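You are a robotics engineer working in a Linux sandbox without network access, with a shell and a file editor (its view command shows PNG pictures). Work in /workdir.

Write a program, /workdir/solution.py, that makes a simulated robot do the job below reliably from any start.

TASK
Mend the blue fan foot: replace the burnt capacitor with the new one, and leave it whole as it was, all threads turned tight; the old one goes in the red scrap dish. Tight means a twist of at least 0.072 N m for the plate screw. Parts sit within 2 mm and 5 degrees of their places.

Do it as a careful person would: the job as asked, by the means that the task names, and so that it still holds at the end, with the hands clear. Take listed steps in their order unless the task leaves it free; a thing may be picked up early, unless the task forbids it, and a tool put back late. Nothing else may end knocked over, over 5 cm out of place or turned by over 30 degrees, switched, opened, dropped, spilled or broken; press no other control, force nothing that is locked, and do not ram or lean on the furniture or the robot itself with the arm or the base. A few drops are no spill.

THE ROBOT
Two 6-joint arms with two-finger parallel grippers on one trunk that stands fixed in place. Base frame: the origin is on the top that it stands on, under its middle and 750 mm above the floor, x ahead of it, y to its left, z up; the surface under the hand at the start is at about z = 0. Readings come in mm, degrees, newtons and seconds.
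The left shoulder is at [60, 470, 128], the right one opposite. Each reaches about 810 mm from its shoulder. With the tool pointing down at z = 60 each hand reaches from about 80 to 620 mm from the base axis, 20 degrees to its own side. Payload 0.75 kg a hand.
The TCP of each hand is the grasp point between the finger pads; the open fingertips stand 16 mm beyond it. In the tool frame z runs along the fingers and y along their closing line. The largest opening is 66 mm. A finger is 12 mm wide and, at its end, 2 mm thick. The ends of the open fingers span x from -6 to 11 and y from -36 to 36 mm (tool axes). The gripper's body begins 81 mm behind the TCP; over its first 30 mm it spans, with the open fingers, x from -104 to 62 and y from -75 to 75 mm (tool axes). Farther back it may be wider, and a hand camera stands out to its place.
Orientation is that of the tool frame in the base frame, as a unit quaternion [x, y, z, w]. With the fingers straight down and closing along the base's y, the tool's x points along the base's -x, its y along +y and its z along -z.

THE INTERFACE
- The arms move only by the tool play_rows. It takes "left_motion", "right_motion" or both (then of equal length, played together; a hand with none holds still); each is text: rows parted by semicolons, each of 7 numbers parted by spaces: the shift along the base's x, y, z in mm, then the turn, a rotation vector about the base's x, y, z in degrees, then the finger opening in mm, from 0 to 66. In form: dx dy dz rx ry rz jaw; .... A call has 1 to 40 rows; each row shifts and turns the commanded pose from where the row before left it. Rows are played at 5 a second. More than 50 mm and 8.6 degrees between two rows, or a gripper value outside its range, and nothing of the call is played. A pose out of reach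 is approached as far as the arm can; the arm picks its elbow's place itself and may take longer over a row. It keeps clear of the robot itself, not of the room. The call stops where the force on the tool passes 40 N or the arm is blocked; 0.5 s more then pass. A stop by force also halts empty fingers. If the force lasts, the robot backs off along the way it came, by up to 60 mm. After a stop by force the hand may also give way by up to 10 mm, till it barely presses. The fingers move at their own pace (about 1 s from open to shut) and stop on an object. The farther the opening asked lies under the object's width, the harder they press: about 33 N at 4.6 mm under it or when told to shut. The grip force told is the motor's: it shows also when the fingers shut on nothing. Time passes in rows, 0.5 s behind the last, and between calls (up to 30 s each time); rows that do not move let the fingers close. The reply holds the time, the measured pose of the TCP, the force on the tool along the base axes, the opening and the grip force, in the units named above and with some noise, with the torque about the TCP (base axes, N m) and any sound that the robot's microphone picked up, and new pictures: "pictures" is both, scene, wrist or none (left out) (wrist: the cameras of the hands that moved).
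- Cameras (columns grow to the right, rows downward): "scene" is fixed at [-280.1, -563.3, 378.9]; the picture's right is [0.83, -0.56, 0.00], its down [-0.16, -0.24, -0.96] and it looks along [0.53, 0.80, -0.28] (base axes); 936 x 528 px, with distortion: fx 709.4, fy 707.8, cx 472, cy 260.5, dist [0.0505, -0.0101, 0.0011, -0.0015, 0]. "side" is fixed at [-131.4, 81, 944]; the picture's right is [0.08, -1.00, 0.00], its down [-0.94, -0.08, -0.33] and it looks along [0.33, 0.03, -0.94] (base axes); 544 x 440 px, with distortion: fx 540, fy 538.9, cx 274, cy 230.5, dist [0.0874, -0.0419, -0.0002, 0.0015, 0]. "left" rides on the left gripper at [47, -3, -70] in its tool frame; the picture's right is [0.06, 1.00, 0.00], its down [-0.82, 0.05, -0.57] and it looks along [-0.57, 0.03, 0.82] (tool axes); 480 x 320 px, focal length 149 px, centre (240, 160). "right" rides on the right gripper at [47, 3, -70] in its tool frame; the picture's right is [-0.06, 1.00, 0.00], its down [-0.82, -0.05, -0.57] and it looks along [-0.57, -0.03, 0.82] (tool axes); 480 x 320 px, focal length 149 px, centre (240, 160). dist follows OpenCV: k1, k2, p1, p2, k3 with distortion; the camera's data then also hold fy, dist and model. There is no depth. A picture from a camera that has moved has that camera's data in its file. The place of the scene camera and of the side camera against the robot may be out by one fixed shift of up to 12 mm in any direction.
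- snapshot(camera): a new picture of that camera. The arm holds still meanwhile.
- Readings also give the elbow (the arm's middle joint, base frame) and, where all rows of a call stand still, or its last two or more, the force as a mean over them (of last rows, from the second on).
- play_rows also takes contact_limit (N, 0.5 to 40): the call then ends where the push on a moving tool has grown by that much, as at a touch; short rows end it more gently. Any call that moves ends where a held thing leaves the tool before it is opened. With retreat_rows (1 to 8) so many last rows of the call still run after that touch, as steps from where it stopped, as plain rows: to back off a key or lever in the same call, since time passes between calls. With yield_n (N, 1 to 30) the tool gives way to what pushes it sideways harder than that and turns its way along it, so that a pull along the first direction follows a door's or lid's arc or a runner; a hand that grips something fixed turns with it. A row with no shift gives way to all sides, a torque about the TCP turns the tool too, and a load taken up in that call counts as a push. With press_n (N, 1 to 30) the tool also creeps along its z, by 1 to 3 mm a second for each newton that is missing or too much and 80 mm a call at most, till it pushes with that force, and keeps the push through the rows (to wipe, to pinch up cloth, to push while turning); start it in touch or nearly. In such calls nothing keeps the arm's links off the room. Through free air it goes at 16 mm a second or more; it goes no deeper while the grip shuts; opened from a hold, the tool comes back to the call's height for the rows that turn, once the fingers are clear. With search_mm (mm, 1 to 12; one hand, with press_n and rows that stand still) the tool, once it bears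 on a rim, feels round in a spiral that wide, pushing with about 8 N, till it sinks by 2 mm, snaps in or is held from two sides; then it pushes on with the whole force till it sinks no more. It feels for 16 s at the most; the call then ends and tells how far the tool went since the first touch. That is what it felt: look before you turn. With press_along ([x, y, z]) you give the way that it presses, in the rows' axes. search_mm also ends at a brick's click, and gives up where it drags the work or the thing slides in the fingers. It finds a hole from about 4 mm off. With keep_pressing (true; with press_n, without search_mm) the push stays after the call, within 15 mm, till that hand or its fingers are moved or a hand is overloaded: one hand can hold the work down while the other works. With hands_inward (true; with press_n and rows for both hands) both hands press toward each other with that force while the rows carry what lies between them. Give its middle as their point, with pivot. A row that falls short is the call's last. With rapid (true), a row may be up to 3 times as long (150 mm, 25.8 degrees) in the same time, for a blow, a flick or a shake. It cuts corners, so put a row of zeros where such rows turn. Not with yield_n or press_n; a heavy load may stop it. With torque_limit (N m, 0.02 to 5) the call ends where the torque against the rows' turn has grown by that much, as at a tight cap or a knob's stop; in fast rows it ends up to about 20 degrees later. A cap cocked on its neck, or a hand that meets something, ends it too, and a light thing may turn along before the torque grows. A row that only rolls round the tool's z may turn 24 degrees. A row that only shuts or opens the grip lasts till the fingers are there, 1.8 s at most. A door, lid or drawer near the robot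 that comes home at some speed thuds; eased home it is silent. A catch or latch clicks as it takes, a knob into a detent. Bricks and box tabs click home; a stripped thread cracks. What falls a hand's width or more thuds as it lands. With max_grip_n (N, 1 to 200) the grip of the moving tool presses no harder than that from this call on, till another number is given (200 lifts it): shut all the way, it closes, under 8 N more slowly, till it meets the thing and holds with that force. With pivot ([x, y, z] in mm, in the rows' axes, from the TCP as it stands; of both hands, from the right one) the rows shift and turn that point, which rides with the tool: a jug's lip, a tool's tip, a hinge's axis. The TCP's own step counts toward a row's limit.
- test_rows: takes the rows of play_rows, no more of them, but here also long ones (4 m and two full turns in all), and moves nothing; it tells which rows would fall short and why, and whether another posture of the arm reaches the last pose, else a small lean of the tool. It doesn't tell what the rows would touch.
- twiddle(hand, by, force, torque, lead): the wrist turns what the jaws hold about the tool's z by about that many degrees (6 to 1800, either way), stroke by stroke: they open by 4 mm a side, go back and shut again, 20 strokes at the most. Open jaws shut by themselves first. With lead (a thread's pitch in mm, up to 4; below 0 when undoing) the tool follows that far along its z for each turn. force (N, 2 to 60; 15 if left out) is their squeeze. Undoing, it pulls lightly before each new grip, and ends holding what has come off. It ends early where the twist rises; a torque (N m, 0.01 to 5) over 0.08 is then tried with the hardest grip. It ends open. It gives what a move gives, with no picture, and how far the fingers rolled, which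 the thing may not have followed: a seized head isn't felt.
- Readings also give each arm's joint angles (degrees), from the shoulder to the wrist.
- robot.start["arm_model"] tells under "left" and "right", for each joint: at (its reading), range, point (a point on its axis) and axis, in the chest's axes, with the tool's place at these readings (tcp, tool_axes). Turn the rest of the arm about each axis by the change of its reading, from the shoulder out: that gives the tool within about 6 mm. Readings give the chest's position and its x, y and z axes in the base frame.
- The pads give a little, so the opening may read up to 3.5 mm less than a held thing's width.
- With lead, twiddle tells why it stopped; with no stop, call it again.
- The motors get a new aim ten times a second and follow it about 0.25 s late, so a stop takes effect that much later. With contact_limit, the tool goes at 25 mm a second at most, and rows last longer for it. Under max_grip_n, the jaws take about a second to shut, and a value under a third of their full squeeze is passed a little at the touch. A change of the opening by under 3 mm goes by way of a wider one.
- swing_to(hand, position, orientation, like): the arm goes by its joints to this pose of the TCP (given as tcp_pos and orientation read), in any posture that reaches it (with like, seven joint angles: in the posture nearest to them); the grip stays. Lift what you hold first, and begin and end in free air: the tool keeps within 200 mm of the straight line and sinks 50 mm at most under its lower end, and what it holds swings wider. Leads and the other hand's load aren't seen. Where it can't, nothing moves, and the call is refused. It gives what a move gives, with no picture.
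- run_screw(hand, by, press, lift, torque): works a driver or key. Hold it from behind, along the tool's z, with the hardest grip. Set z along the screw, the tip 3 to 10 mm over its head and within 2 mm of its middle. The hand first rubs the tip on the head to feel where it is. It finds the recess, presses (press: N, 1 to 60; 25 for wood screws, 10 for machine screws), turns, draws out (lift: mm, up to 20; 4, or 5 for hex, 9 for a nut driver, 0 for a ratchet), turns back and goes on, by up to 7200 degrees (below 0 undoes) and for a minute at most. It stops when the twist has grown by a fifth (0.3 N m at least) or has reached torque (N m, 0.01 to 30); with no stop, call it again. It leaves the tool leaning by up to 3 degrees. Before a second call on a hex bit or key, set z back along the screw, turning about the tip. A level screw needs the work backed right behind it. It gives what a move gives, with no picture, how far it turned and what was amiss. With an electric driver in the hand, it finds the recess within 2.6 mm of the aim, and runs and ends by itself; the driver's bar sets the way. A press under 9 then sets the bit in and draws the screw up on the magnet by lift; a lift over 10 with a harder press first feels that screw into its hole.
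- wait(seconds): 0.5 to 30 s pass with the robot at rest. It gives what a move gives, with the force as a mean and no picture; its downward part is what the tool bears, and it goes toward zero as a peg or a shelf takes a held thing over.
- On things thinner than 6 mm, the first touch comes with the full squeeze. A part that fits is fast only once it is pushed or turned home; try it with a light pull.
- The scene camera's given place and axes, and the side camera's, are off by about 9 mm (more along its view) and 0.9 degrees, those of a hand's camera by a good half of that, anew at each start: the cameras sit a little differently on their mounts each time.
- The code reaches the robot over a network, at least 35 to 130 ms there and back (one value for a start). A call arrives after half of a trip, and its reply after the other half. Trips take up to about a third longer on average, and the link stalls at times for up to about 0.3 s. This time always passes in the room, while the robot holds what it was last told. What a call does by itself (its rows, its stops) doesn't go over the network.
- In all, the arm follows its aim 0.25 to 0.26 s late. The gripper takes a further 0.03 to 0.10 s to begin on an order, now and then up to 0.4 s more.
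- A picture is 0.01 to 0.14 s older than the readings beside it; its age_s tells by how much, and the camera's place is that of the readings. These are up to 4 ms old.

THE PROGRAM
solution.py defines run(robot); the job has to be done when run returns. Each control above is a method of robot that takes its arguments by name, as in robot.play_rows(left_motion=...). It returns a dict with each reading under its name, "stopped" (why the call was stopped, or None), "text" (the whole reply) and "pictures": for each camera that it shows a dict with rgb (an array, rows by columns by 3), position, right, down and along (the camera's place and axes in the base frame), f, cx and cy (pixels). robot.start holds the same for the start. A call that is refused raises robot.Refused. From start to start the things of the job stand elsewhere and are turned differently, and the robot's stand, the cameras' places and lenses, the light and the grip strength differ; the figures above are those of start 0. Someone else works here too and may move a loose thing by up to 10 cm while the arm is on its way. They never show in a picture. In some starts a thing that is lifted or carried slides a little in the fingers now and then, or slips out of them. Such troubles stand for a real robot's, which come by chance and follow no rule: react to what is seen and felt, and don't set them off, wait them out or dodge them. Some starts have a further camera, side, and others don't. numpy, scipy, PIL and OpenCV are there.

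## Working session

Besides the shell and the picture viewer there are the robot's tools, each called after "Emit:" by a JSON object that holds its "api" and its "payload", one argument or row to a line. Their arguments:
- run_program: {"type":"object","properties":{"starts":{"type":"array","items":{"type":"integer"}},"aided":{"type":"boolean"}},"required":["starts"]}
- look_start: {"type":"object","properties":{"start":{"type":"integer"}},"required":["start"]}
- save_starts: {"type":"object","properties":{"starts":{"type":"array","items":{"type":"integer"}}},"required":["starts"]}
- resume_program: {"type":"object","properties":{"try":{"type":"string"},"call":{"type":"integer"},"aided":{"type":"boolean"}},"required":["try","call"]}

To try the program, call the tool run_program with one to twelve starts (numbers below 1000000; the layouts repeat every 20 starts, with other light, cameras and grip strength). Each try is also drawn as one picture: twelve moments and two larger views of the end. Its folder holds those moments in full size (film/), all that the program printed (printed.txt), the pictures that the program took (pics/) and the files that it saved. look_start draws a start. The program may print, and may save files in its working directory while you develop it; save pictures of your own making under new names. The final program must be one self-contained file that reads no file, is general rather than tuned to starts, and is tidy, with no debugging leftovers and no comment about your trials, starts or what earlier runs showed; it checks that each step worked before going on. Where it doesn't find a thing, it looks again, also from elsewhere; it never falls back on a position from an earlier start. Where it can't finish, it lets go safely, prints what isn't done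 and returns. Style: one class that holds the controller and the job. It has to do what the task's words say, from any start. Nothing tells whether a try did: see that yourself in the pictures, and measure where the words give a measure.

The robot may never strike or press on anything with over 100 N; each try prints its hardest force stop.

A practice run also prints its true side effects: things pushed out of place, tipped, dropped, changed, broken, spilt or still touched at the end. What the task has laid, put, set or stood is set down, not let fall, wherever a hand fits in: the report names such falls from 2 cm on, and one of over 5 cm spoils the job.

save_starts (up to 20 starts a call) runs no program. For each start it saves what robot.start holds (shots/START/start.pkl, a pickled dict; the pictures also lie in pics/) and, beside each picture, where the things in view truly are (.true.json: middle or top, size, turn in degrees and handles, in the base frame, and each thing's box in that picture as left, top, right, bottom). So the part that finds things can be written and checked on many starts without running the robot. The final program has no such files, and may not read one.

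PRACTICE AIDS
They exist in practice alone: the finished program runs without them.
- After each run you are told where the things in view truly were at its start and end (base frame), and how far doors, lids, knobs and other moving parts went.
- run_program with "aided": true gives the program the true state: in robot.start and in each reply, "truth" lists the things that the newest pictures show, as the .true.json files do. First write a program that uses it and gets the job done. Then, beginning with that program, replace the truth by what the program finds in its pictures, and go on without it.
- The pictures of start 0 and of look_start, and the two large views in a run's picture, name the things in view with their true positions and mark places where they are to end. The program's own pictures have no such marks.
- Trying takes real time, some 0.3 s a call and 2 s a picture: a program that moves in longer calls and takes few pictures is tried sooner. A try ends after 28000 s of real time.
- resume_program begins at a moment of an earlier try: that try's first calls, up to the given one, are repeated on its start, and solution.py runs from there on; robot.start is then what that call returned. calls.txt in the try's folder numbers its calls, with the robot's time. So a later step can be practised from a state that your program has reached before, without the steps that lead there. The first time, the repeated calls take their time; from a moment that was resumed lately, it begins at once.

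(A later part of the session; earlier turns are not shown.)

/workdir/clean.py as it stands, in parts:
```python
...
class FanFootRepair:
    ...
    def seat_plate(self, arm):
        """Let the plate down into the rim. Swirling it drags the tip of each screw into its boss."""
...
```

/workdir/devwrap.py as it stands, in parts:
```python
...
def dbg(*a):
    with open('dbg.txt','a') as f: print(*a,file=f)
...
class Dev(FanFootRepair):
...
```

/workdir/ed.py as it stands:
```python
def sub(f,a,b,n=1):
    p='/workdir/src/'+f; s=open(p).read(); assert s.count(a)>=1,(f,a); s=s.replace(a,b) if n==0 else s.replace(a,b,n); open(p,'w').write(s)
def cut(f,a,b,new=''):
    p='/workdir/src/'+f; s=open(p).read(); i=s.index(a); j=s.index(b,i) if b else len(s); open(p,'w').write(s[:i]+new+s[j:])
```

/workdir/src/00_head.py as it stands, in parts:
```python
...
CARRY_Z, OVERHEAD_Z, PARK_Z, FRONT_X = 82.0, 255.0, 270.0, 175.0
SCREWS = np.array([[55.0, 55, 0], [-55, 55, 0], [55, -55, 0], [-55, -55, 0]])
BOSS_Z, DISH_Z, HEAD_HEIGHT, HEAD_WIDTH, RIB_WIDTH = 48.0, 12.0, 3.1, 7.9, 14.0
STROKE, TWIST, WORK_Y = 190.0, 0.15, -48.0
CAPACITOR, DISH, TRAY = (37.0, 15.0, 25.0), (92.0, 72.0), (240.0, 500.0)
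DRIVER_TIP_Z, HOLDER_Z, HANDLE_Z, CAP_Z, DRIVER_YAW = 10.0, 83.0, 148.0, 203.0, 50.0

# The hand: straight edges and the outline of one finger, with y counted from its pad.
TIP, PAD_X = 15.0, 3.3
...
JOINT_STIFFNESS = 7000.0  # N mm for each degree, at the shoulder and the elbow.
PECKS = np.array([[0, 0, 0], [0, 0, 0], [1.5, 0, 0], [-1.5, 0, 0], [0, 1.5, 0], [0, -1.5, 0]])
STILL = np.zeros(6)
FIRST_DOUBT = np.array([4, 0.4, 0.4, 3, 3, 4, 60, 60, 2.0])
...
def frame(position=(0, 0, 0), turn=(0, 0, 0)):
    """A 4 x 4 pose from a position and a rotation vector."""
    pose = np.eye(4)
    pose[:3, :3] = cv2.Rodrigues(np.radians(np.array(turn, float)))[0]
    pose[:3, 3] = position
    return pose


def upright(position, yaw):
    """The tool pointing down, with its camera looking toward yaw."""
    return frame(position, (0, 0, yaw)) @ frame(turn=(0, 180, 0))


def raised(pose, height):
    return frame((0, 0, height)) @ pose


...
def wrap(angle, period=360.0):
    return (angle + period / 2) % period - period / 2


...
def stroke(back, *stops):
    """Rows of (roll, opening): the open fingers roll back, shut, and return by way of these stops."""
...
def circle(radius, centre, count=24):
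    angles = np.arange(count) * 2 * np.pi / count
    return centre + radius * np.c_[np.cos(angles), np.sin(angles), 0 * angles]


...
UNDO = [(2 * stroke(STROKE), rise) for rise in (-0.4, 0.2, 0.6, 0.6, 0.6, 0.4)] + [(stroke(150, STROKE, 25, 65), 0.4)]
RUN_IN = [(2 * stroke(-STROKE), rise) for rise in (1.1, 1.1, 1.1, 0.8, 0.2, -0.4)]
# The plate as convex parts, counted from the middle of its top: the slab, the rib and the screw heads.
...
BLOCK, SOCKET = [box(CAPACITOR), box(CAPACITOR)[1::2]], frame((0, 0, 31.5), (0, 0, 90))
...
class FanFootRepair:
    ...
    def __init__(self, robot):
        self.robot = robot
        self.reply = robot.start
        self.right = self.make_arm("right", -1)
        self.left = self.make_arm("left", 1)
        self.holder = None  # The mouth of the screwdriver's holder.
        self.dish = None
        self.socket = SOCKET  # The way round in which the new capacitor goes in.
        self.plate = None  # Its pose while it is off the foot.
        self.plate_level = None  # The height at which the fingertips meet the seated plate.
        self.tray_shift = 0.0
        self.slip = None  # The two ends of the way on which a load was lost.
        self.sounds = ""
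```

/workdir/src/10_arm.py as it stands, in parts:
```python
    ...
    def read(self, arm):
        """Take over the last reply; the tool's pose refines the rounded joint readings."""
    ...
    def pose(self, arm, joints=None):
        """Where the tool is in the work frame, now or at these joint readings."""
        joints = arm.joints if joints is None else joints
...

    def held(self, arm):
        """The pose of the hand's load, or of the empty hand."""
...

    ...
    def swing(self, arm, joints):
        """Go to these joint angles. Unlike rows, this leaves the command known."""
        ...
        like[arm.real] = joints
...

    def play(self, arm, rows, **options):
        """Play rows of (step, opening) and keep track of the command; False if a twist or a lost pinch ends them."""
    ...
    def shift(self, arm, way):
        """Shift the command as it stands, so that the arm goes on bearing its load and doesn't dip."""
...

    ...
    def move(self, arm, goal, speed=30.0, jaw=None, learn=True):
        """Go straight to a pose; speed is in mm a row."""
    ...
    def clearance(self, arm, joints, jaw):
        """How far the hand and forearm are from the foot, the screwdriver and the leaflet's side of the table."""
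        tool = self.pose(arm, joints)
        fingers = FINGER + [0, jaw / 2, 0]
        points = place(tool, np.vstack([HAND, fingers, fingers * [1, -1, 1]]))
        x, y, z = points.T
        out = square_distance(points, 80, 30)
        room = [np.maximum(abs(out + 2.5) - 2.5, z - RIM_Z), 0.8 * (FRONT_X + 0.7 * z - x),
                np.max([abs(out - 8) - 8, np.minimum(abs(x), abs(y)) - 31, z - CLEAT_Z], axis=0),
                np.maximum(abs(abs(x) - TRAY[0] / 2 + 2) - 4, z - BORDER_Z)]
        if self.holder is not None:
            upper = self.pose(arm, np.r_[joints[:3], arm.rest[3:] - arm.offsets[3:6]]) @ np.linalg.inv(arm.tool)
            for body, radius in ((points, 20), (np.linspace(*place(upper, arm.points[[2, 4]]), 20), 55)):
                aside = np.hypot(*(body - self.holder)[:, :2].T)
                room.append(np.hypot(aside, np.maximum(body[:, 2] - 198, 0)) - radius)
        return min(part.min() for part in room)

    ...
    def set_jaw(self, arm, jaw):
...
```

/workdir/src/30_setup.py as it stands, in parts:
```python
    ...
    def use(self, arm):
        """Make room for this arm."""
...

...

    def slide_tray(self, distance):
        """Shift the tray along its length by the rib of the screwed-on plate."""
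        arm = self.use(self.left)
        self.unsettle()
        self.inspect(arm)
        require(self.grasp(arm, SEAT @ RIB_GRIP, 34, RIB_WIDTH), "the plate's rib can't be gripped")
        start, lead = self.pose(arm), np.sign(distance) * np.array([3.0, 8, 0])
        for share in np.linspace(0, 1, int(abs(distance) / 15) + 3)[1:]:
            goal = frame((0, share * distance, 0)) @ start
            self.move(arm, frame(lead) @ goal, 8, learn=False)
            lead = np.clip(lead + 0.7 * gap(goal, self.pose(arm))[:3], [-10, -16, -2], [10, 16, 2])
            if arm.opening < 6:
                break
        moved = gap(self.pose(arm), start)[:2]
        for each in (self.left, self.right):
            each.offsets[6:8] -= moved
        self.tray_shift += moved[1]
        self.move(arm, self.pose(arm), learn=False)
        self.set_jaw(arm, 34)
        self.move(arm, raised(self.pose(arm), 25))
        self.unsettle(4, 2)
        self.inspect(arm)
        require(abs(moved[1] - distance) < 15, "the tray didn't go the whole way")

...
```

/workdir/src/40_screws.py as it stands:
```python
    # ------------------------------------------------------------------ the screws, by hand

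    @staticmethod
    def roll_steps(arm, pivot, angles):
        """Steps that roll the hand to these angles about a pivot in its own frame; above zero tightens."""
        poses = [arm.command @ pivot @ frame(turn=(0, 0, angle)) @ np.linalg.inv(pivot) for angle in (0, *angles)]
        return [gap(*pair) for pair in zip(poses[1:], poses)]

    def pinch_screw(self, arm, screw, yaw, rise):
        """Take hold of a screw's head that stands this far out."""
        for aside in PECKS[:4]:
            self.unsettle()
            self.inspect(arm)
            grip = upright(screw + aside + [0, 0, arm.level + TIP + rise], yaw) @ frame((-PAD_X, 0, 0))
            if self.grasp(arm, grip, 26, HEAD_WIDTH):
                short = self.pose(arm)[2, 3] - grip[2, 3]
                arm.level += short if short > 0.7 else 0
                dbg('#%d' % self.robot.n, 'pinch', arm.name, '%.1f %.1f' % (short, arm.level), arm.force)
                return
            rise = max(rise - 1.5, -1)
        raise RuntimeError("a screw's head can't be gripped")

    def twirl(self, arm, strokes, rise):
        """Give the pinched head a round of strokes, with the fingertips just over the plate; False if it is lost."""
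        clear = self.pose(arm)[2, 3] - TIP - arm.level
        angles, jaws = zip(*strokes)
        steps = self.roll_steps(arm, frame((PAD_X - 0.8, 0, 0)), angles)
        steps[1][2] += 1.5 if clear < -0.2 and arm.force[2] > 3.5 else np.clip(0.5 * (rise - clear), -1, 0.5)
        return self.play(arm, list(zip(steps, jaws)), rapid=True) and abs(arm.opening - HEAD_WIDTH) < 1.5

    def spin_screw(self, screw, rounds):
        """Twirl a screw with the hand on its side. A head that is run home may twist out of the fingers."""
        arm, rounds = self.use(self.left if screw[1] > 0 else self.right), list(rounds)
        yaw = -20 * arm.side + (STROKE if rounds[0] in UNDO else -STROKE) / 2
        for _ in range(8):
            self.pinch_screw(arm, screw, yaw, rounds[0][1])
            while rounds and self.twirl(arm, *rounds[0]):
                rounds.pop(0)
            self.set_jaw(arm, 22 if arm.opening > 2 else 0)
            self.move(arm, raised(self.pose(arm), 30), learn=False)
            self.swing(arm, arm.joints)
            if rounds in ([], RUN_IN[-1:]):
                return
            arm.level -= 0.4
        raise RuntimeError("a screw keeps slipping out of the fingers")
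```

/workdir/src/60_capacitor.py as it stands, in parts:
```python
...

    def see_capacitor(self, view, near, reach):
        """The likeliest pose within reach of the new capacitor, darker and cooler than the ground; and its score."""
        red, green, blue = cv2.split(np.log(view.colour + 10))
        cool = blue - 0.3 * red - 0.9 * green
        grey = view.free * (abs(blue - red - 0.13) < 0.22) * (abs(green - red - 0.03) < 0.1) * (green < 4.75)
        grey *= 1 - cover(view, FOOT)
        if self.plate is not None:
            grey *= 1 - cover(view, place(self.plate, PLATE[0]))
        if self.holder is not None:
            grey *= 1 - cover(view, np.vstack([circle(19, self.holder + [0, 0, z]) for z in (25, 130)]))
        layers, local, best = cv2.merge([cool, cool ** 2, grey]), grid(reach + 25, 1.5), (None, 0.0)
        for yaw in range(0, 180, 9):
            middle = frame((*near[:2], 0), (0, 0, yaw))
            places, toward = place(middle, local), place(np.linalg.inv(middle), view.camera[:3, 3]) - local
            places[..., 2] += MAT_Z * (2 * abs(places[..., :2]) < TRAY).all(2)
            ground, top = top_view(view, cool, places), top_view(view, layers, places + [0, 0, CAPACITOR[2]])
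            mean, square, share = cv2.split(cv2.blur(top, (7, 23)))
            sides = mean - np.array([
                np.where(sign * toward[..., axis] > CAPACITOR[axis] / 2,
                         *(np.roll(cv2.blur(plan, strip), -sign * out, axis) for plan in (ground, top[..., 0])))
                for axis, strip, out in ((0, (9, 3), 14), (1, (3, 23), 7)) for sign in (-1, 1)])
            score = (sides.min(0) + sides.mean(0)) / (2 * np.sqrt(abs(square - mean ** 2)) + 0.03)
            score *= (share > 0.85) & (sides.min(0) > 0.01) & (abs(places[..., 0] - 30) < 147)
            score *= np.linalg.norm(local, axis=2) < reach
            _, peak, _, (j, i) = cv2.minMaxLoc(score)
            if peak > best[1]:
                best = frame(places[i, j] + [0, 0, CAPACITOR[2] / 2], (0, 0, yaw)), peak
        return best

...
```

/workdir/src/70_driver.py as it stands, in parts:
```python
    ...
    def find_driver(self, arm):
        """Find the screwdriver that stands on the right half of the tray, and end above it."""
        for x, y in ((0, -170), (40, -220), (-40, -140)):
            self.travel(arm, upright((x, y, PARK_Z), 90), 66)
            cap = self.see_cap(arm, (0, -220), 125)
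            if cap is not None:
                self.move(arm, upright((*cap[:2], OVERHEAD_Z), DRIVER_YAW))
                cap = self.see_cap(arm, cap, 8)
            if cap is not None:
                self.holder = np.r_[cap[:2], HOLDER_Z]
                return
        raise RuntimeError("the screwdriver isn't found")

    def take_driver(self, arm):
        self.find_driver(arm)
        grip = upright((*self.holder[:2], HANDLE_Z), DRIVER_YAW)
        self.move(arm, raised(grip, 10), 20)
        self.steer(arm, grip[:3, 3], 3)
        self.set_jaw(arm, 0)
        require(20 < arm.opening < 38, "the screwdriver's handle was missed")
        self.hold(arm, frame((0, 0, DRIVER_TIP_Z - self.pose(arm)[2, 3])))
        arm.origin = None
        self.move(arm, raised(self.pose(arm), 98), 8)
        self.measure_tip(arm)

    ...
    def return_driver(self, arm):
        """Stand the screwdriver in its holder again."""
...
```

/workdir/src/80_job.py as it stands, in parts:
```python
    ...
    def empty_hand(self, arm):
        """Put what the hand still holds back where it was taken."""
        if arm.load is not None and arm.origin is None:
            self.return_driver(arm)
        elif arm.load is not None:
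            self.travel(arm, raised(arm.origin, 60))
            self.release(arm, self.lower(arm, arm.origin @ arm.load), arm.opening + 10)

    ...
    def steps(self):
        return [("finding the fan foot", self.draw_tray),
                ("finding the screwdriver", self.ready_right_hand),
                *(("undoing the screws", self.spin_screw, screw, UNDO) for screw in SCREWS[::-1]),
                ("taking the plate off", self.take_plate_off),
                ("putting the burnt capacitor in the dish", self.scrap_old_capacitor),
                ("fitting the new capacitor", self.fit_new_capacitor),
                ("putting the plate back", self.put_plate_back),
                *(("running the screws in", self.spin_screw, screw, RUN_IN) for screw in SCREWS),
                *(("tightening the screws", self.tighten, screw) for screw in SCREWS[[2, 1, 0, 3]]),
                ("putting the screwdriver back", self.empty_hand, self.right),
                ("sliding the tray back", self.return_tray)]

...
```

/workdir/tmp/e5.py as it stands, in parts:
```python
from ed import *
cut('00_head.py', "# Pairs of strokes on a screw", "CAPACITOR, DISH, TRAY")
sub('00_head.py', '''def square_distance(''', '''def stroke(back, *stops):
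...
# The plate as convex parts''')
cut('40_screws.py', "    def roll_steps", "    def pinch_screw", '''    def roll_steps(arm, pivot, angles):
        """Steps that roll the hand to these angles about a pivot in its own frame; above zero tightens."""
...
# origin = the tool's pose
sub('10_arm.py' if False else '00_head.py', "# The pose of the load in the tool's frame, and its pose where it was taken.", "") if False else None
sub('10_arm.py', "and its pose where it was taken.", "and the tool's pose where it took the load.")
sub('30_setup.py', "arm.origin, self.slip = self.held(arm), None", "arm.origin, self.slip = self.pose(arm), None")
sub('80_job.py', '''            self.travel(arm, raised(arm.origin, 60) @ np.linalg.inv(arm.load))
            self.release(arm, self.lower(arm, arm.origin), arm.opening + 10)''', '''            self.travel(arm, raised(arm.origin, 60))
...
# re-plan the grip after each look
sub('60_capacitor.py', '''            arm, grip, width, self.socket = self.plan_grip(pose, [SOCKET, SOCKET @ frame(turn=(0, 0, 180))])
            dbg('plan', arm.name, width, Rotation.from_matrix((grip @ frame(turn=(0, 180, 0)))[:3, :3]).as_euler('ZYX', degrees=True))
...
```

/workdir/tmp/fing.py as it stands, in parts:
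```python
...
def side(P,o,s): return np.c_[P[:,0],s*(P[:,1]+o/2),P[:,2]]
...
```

Emit:
{"api": "resume_program", "payload": {
  "try": "040_start371",
  "call": 91,
  "aided": true
}}

```text
start 371: the program ran to its end; ended at 593 s after 283 calls; force stops 0; side effects: rp driver is still touched; picture: runs/042_start371/film.png
truly, at the start (base frame, mm): bottom plate middle [185.0, 30.0, 55.0], turned -90.0 degrees; new capacitor middle [329.0, 78.0, 13.0], turned 18.0 degrees; plate screw middle [130.0, 85.0, 47.0], turned -90.0 degrees; plate screw middle [240.0, 85.0, 47.0], turned -90.0 degrees; plate screw middle [130.0, -25.0, 47.0], turned -90.0 degrees; plate screw middle [240.0, -25.0, 47.0], turned -90.0 degrees; red scrap dish top [151.0, 176.0, 12.0], turned 24.0 degrees; cross screwdriver middle [257.0, -175.0, 112.0], turned 176.0 degrees; fan foot leaflet middle [472.0, 24.0, 133.0], turned -93.0 degrees; blue fan foot middle [185.0, 30.0, 30.0], turned -90.0 degrees; repair tray middle [185.0, 30.0, 42.0], turned -90.0 degrees; red scrap dish middle [151.0, 176.0, 17.0], turned 24.0 degrees
truly, at the end (base frame, mm): bottom plate middle [185.0, -48.0, 54.0], turned -90.0 degrees; new capacitor middle [329.0, 78.0, 13.0], turned 18.0 degrees; plate screw middle [130.0, 7.0, 47.0], turned -90.0 degrees; plate screw middle [240.0, 7.0, 47.0], turned -90.0 degrees; plate screw middle [130.0, -103.0, 47.0], turned -12.0 degrees; plate screw middle [240.0, -103.0, 47.0], turned -90.0 degrees; red scrap dish top [149.0, 103.0, 12.0], turned 25.0 degrees; cross screwdriver middle [125.0, -102.0, 153.0], turned 145.0 degrees; blue fan foot middle [185.0, -48.0, 30.0], turned -90.0 degrees; repair tray middle [185.0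, -48.0, 42.0], turned -89.0 degrees; red scrap dish middle [149.0, 103.0, 17.0], turned 25.0 degrees; fan foot leaflet middle [472.0, 24.0, 133.0], turned -93.0 degrees
```

```bash
cd /workdir; grep -v -E 'look|ramp|^  !|pinch' runs/042_start371/dbg.txt | cut -c1-130; grep ramp runs/042_start371/dbg.txt | awk '{printf "%s:%s ",$2,$3}'
```

```text
#91 start      z -0.2 Fz 2.1 Mz -0.14 o 7.8 j6 -34 g 32| screw 52 yaw -118 dyaw 0 t0 
#92 unseat     z -0.2 Fz 0.2 Mz -0.03 o 7.8 j6 -35 g 32| screw 52 yaw 33 dyaw 151 t1 
#95 up         z 30.3 Fz 0.5 Mz 0.04 o 21.8 j6 -35 g 0| screw 52 yaw 33 dyaw 0 t0 
#108 in         z -0.1 Fz 1.3 Mz 0.02 o 7.8 j6 153 g 32| screw 51 yaw 18 dyaw -15 t0 
#109 in         z -0.4 Fz 6.8 Mz 0.07 o 7.8 j6 153 g 32| screw 50 yaw 39 dyaw 21 t0 
#110 in         z 0.9 Fz 2.2 Mz 0.03 o 7.8 j6 153 g 31| screw 49 yaw 21 dyaw -18 t0 
#111 in         z 0.4 Fz 3.2 Mz 0.05 o 7.8 j6 153 g 32| screw 49 yaw 5 dyaw -16 t0 
#112 in         z -0.4 Fz 2.9 Mz 0.06 o 7.8 j6 153 g 32| screw 48 yaw -12 dyaw -17 t0 
#130 lim 0.050 False z -0.3 Fz -0.5 Mz -0.01 o 7.8 j6 42 g 32| screw 48 yaw -90 dyaw -78 t0 
#145 lim 0.050 False z -0.2 Fz 1.7 Mz -0.08 o 7.8 j6 9 g 32| screw 47 yaw -134 dyaw -44 t0 
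#161 lim 0.050 False z -0.5 Fz -0.8 Mz -0.04 o 7.7 j6 15 g 32| screw 47 yaw 176 dyaw -50 t0 
#176 lim 0.075 False z -0.1 Fz 0.2 Mz -0.05 o 7.8 j6 7 g 32| screw 47 yaw 134 dyaw -42 t0 
#191 lim 0.090 False z -0.1 Fz 0.1 Mz -0.06 o 7.8 j6 39 g 32| screw 47 yaw 59 dyaw -75 t0 
#206 lim 0.110 False z -0.3 Fz -0.1 Mz -0.14 o 7.8 j6 118 g 32| screw 47 yaw 4 dyaw -55 t0 
#222 lim 0.140 False z -0.3 Fz -0.4 Mz -0.11 o 7.8 j6 111 g 32| screw 47 yaw -3 dyaw -7 t0 
#252 back       z 124.7 Fz 3.0 Mz -0.04 o 27.5 j6 41 g 32| screw 47 yaw -3 dyaw 0 t0 
#253 back       z 124.0 Fz 6.3 Mz -0.14 o 27.5 j6 22 g 32| screw 47 yaw 5 dyaw 8 t0 
#254 back       z 123.9 Fz 3.8 Mz -0.06 o 27.5 j6 1 g 32| screw 47 yaw 25 dyaw 20 t0 
#255 back       z 124.0 Fz 1.9 Mz -0.09 o 27.5 j6 -19 g 32| screw 47 yaw 46 dyaw 21 t0 
#256 back       z 124.1 Fz 1.8 Mz -0.07 o 27.5 j6 -39 g 32| screw 47 yaw 66 dyaw 20 t0 
#257 back       z 124.2 Fz 4.2 Mz -0.05 o 27.5 j6 -59 g 32| screw 47 yaw 86 dyaw 20 t0 
#258 back       z 124.1 Fz 1.2 Mz -0.06 o 27.5 j6 -79 g 32| screw 47 yaw 106 dyaw 20 t0 
#259 back       z 124.2 Fz 2.6 Mz -0.04 o 27.5 j6 -99 g 32| screw 47 yaw 126 dyaw 20 t0 
117.0:0.048 107.0:0.038 97.0:0.028 87.0:0.032 77.0:0.044 67.0:0.040 57.0:0.052 52.0:0.052 47.0:0.018 42.0:0.044 37.0:0.018 32.0:0.040 27.0:0.056 23.0:0.030 22.0:0.052 21.0:0.056 17.0:0.072 12.0:0.094 7.0:0.128 2.0:0.162 -2.0:0.196 -7.0:0.214 -12.0:0.260 
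```

```bash
cd /workdir && cp -r src src_042 && cat > tmp/e6.py <<'EOF'
from ed import *
import os
t=open('src/70_driver.py').read()
seen=t[t.index('    def see_cap'):t.index('    def take_driver')].replace("Find the screwdriver that stands on the right half of the tray, and end above it.","Find the screwdriver that stands on the right half of the tray, so as to keep clear of it.")
os.remove('src/70_driver.py')
sub('30_setup.py','    def slide_tray',seen+'    def slide_tray')
sub('30_setup.py',"upright((*cap[:2], OVERHEAD_Z), DRIVER_YAW)","upright((*cap[:2], OVERHEAD_Z), 50)")
sub('30_setup.py',"self.holder = np.r_[cap[:2], HOLDER_Z]","self.driver = cap")
sub('00_head.py',"DRIVER_TIP_Z, HOLDER_Z, HANDLE_Z, CAP_Z, DRIVER_YAW = 10.0, 83.0, 148.0, 203.0, 50.0\n","")
sub('00_head.py',"BOSS_Z, DISH_Z, HEAD_HEIGHT, HEAD_WIDTH, RIB_WIDTH = 48.0, 12.0, 3.1, 7.9, 14.0","BOSS_Z, DISH_Z, CAP_Z, HEAD_WIDTH, RIB_WIDTH = 48.0, 12.0, 203.0, 7.9, 14.0")
sub('00_head.py',"190.0, 0.15, -48.0","190.0, 0.17, -48.0")
sub('00_head.py',"PECKS = np.array([[0, 0, 0], [0, 0, 0], [1.5, 0, 0], [-1.5, 0, 0], [0, 1.5, 0], [0, -1.5, 0]])\n","")
sub('40_screws.py',"for aside in PECKS[:4]:","for aside in (0, 0, 1.5, -1.5):")
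sub('40_screws.py',"screw + aside + [0, 0, arm.level","screw + [aside, 0, arm.level")
sub('10_arm.py',"self.holder = None  # The mouth of the screwdriver's holder.","self.driver = None  # The cap of the screwdriver, which stands in the way.") if "self.holder = None" in open('src/10_arm.py').read() else sub('00_head.py',"self.holder = None  # The mouth of the screwdriver's holder.","self.driver = None  # The cap of the screwdriver, which stands in the way.")
sub('10_arm.py',"self.holder","self.driver",0)
sub('60_capacitor.py',"if self.holder is not None","if self.driver is not None")
sub('60_capacitor.py',"circle(19, self.holder + [0, 0, z]) for z in (25, 130)","circle(19, self.driver + [0, 0, z]) for z in (-95, 10)")
sub('40_screws.py',"the screws, by hand","the screws")
sub('40_screws.py','''    def roll_steps(arm, pivot, angles):
        """Steps that roll the hand to these angles about a pivot in its own frame; above zero tightens."""
''','''    def roll_steps(arm, angles):
        """Steps that roll the hand to these angles round a pinched head; above zero tightens."""
        pivot = frame((PAD_X - 0.8, 0, 0))
''')
sub('40_screws.py',"self.roll_steps(arm, frame((PAD_X - 0.8, 0, 0)), angles)","self.roll_steps(arm, angles)")
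cut('40_screws.py',"    def spin_screw",None,'''    def leave_screw(self, arm):
        self.set_jaw(arm, 22 if arm.opening > 2 else 0)
        self.move(arm, raised(self.pose(arm), 30), learn=False)
        self.swing(arm, arm.joints)

    def spin_screw(self, screw, rounds):
        """Twirl a screw out or in with the hand on its side."""
        arm, rounds = self.use(self.left if screw[1] > 0 else self.right), list(rounds)
        for _ in range(8):
            self.pinch_screw(arm, screw, STROKE / 2 if rounds[0] in UNDO else -STROKE / 2, rounds[0][1])
            while rounds and self.twirl(arm, *rounds[0]):
                rounds.pop(0)
            self.leave_screw(arm)
            if not rounds:
                return
            arm.level -= 0.4
        raise RuntimeError("a screw keeps slipping out of the fingers")

    def wring(self, arm):
        """Turn the pinched head on in short steps; True once it bears the twist over many readings."""
        for step in self.roll_steps(arm, range(5, 186, 5)):
            twists = []
            while not twists or np.mean(twists) > TWIST - 0.005 * (8 - len(twists)):
                if len(twists) == 8:
                    return True
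                if not self.play(arm, [(STILL if twists else step, 0)]) or abs(arm.opening - HEAD_WIDTH) > 1.5:
                    return False
                twists.append(-arm.moment @ arm.command[:3, 2])
        return False

    def tighten(self, screw):
        arm = self.use(self.left if screw[1] > 0 else self.right)
        for _ in range(6):
            self.pinch_screw(arm, screw, STROKE / 2, -0.4)
            tight = self.wring(arm)
            self.leave_screw(arm)
            if tight:
                return
        raise RuntimeError("a screw doesn't get tight")
''')
sub('40_screws.py','''    def pinch_screw(self, arm, screw, yaw, rise):
        """Take hold of a screw's head that stands this far out."""
''','''    def pinch_screw(self, arm, screw, roll, rise):
        """Take hold of a screw's head, with the hand rolled from its middle and the fingertips this high."""
        yaw = roll - 20 * arm.side
''')
sub('00_head.py',"RUN_IN = [(2 * stroke(-STROKE), rise) for rise in (1.1, 1.1, 1.1, 0.8, 0.2, -0.4)]","RUN_IN = [(2 * stroke(-STROKE), rise) for rise in (1.1, 1.1, 1.1, 0.8, 0.2)] + [(stroke(-STROKE), -0.4)]")
sub('80_job.py','''        if arm.load is not None and arm.origin is None:
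            self.return_driver(arm)
        elif arm.load is not None:''','''        if arm.load is not None:''')
sub('80_job.py','''                ("putting the screwdriver back", self.empty_hand, self.right),
''','')
sub('80_job.py','"finding the screwdriver"','"getting the right hand ready"')
EOF
PYTHONPATH=. python3 tmp/e6.py
cat e_plain.py > e_stress.py; cat >> e_stress.py <<'EOF'
ERR={372:(4,0),373:(0,4),374:(-3,-3),375:(0,-4)}
_see=Dev.see_load
def see_load(s,arm,parts,give):
    _see(s,arm,parts,give)
    if parts is BLOCK and S in ERR and not getattr(s,'erred',0):
        s.erred=1; arm.load=np.linalg.inv(s.pose(arm))@frame((*ERR[S],0))@s.held(arm); dbg('ERR',ERR[S])
Dev.see_load=see_load
_free=Dev.free_plate
def free_plate(s,arm):
    r=_free(s,arm)
    if r and S in (376,377,378) and not getattr(s,'forced',0):
        s.forced=1; dbg('FORCED'); s.shift(arm,(18,0,-2)); s.seat_plate(arm); return False
    return r
Dev.free_plate=free_plate
def scr(s,arm):
    p=np.array(s.reply[arm.name+'_tcp_pos'])[:2]
    return min([t for t in s.robot.truth if t['name']=='plate screw'],key=lambda t:np.linalg.norm(np.array(t['centre'][:2])-p))
_wr=Dev.wring
def wring(s,arm):
    n0=s.robot.n; y0=scr(s,arm)['yaw']; j0=arm.joints[5]; r=_wr(s,arm); y1=scr(s,arm)['yaw']
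    dbg('#%d-%d'%(n0,s.robot.n),'wring',arm.name,r,'roll %.0f screw %.0f o %.1f grip %.0f'%(arm.joints[5]-j0,(y0-y1+30)%360-30,arm.opening,s.reply[arm.name+'_gripper_force']))
    if r and S%2==0:
        out=[]
        for st in s.roll_steps(arm,range(5,31,5)):
            T=[]
            for k in range(3): s.play(arm,[(STILL if k else st,0)]); T.append(-arm.moment@arm.command[:3,2])
            out.append('%.2f/%d'%(np.mean(T),wrap(y1-scr(s,arm)['yaw'])))
            if arm.opening<6: break
        dbg('   more',*out,'o',arm.opening)
    return r
Dev.wring=wring
EOF
./mk.sh e_stress.py; python3 chk.py clean.py; wc -l clean.py
```

```text
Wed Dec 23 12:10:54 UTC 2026
no attr set() | once []
long []
1306 clean.py
```

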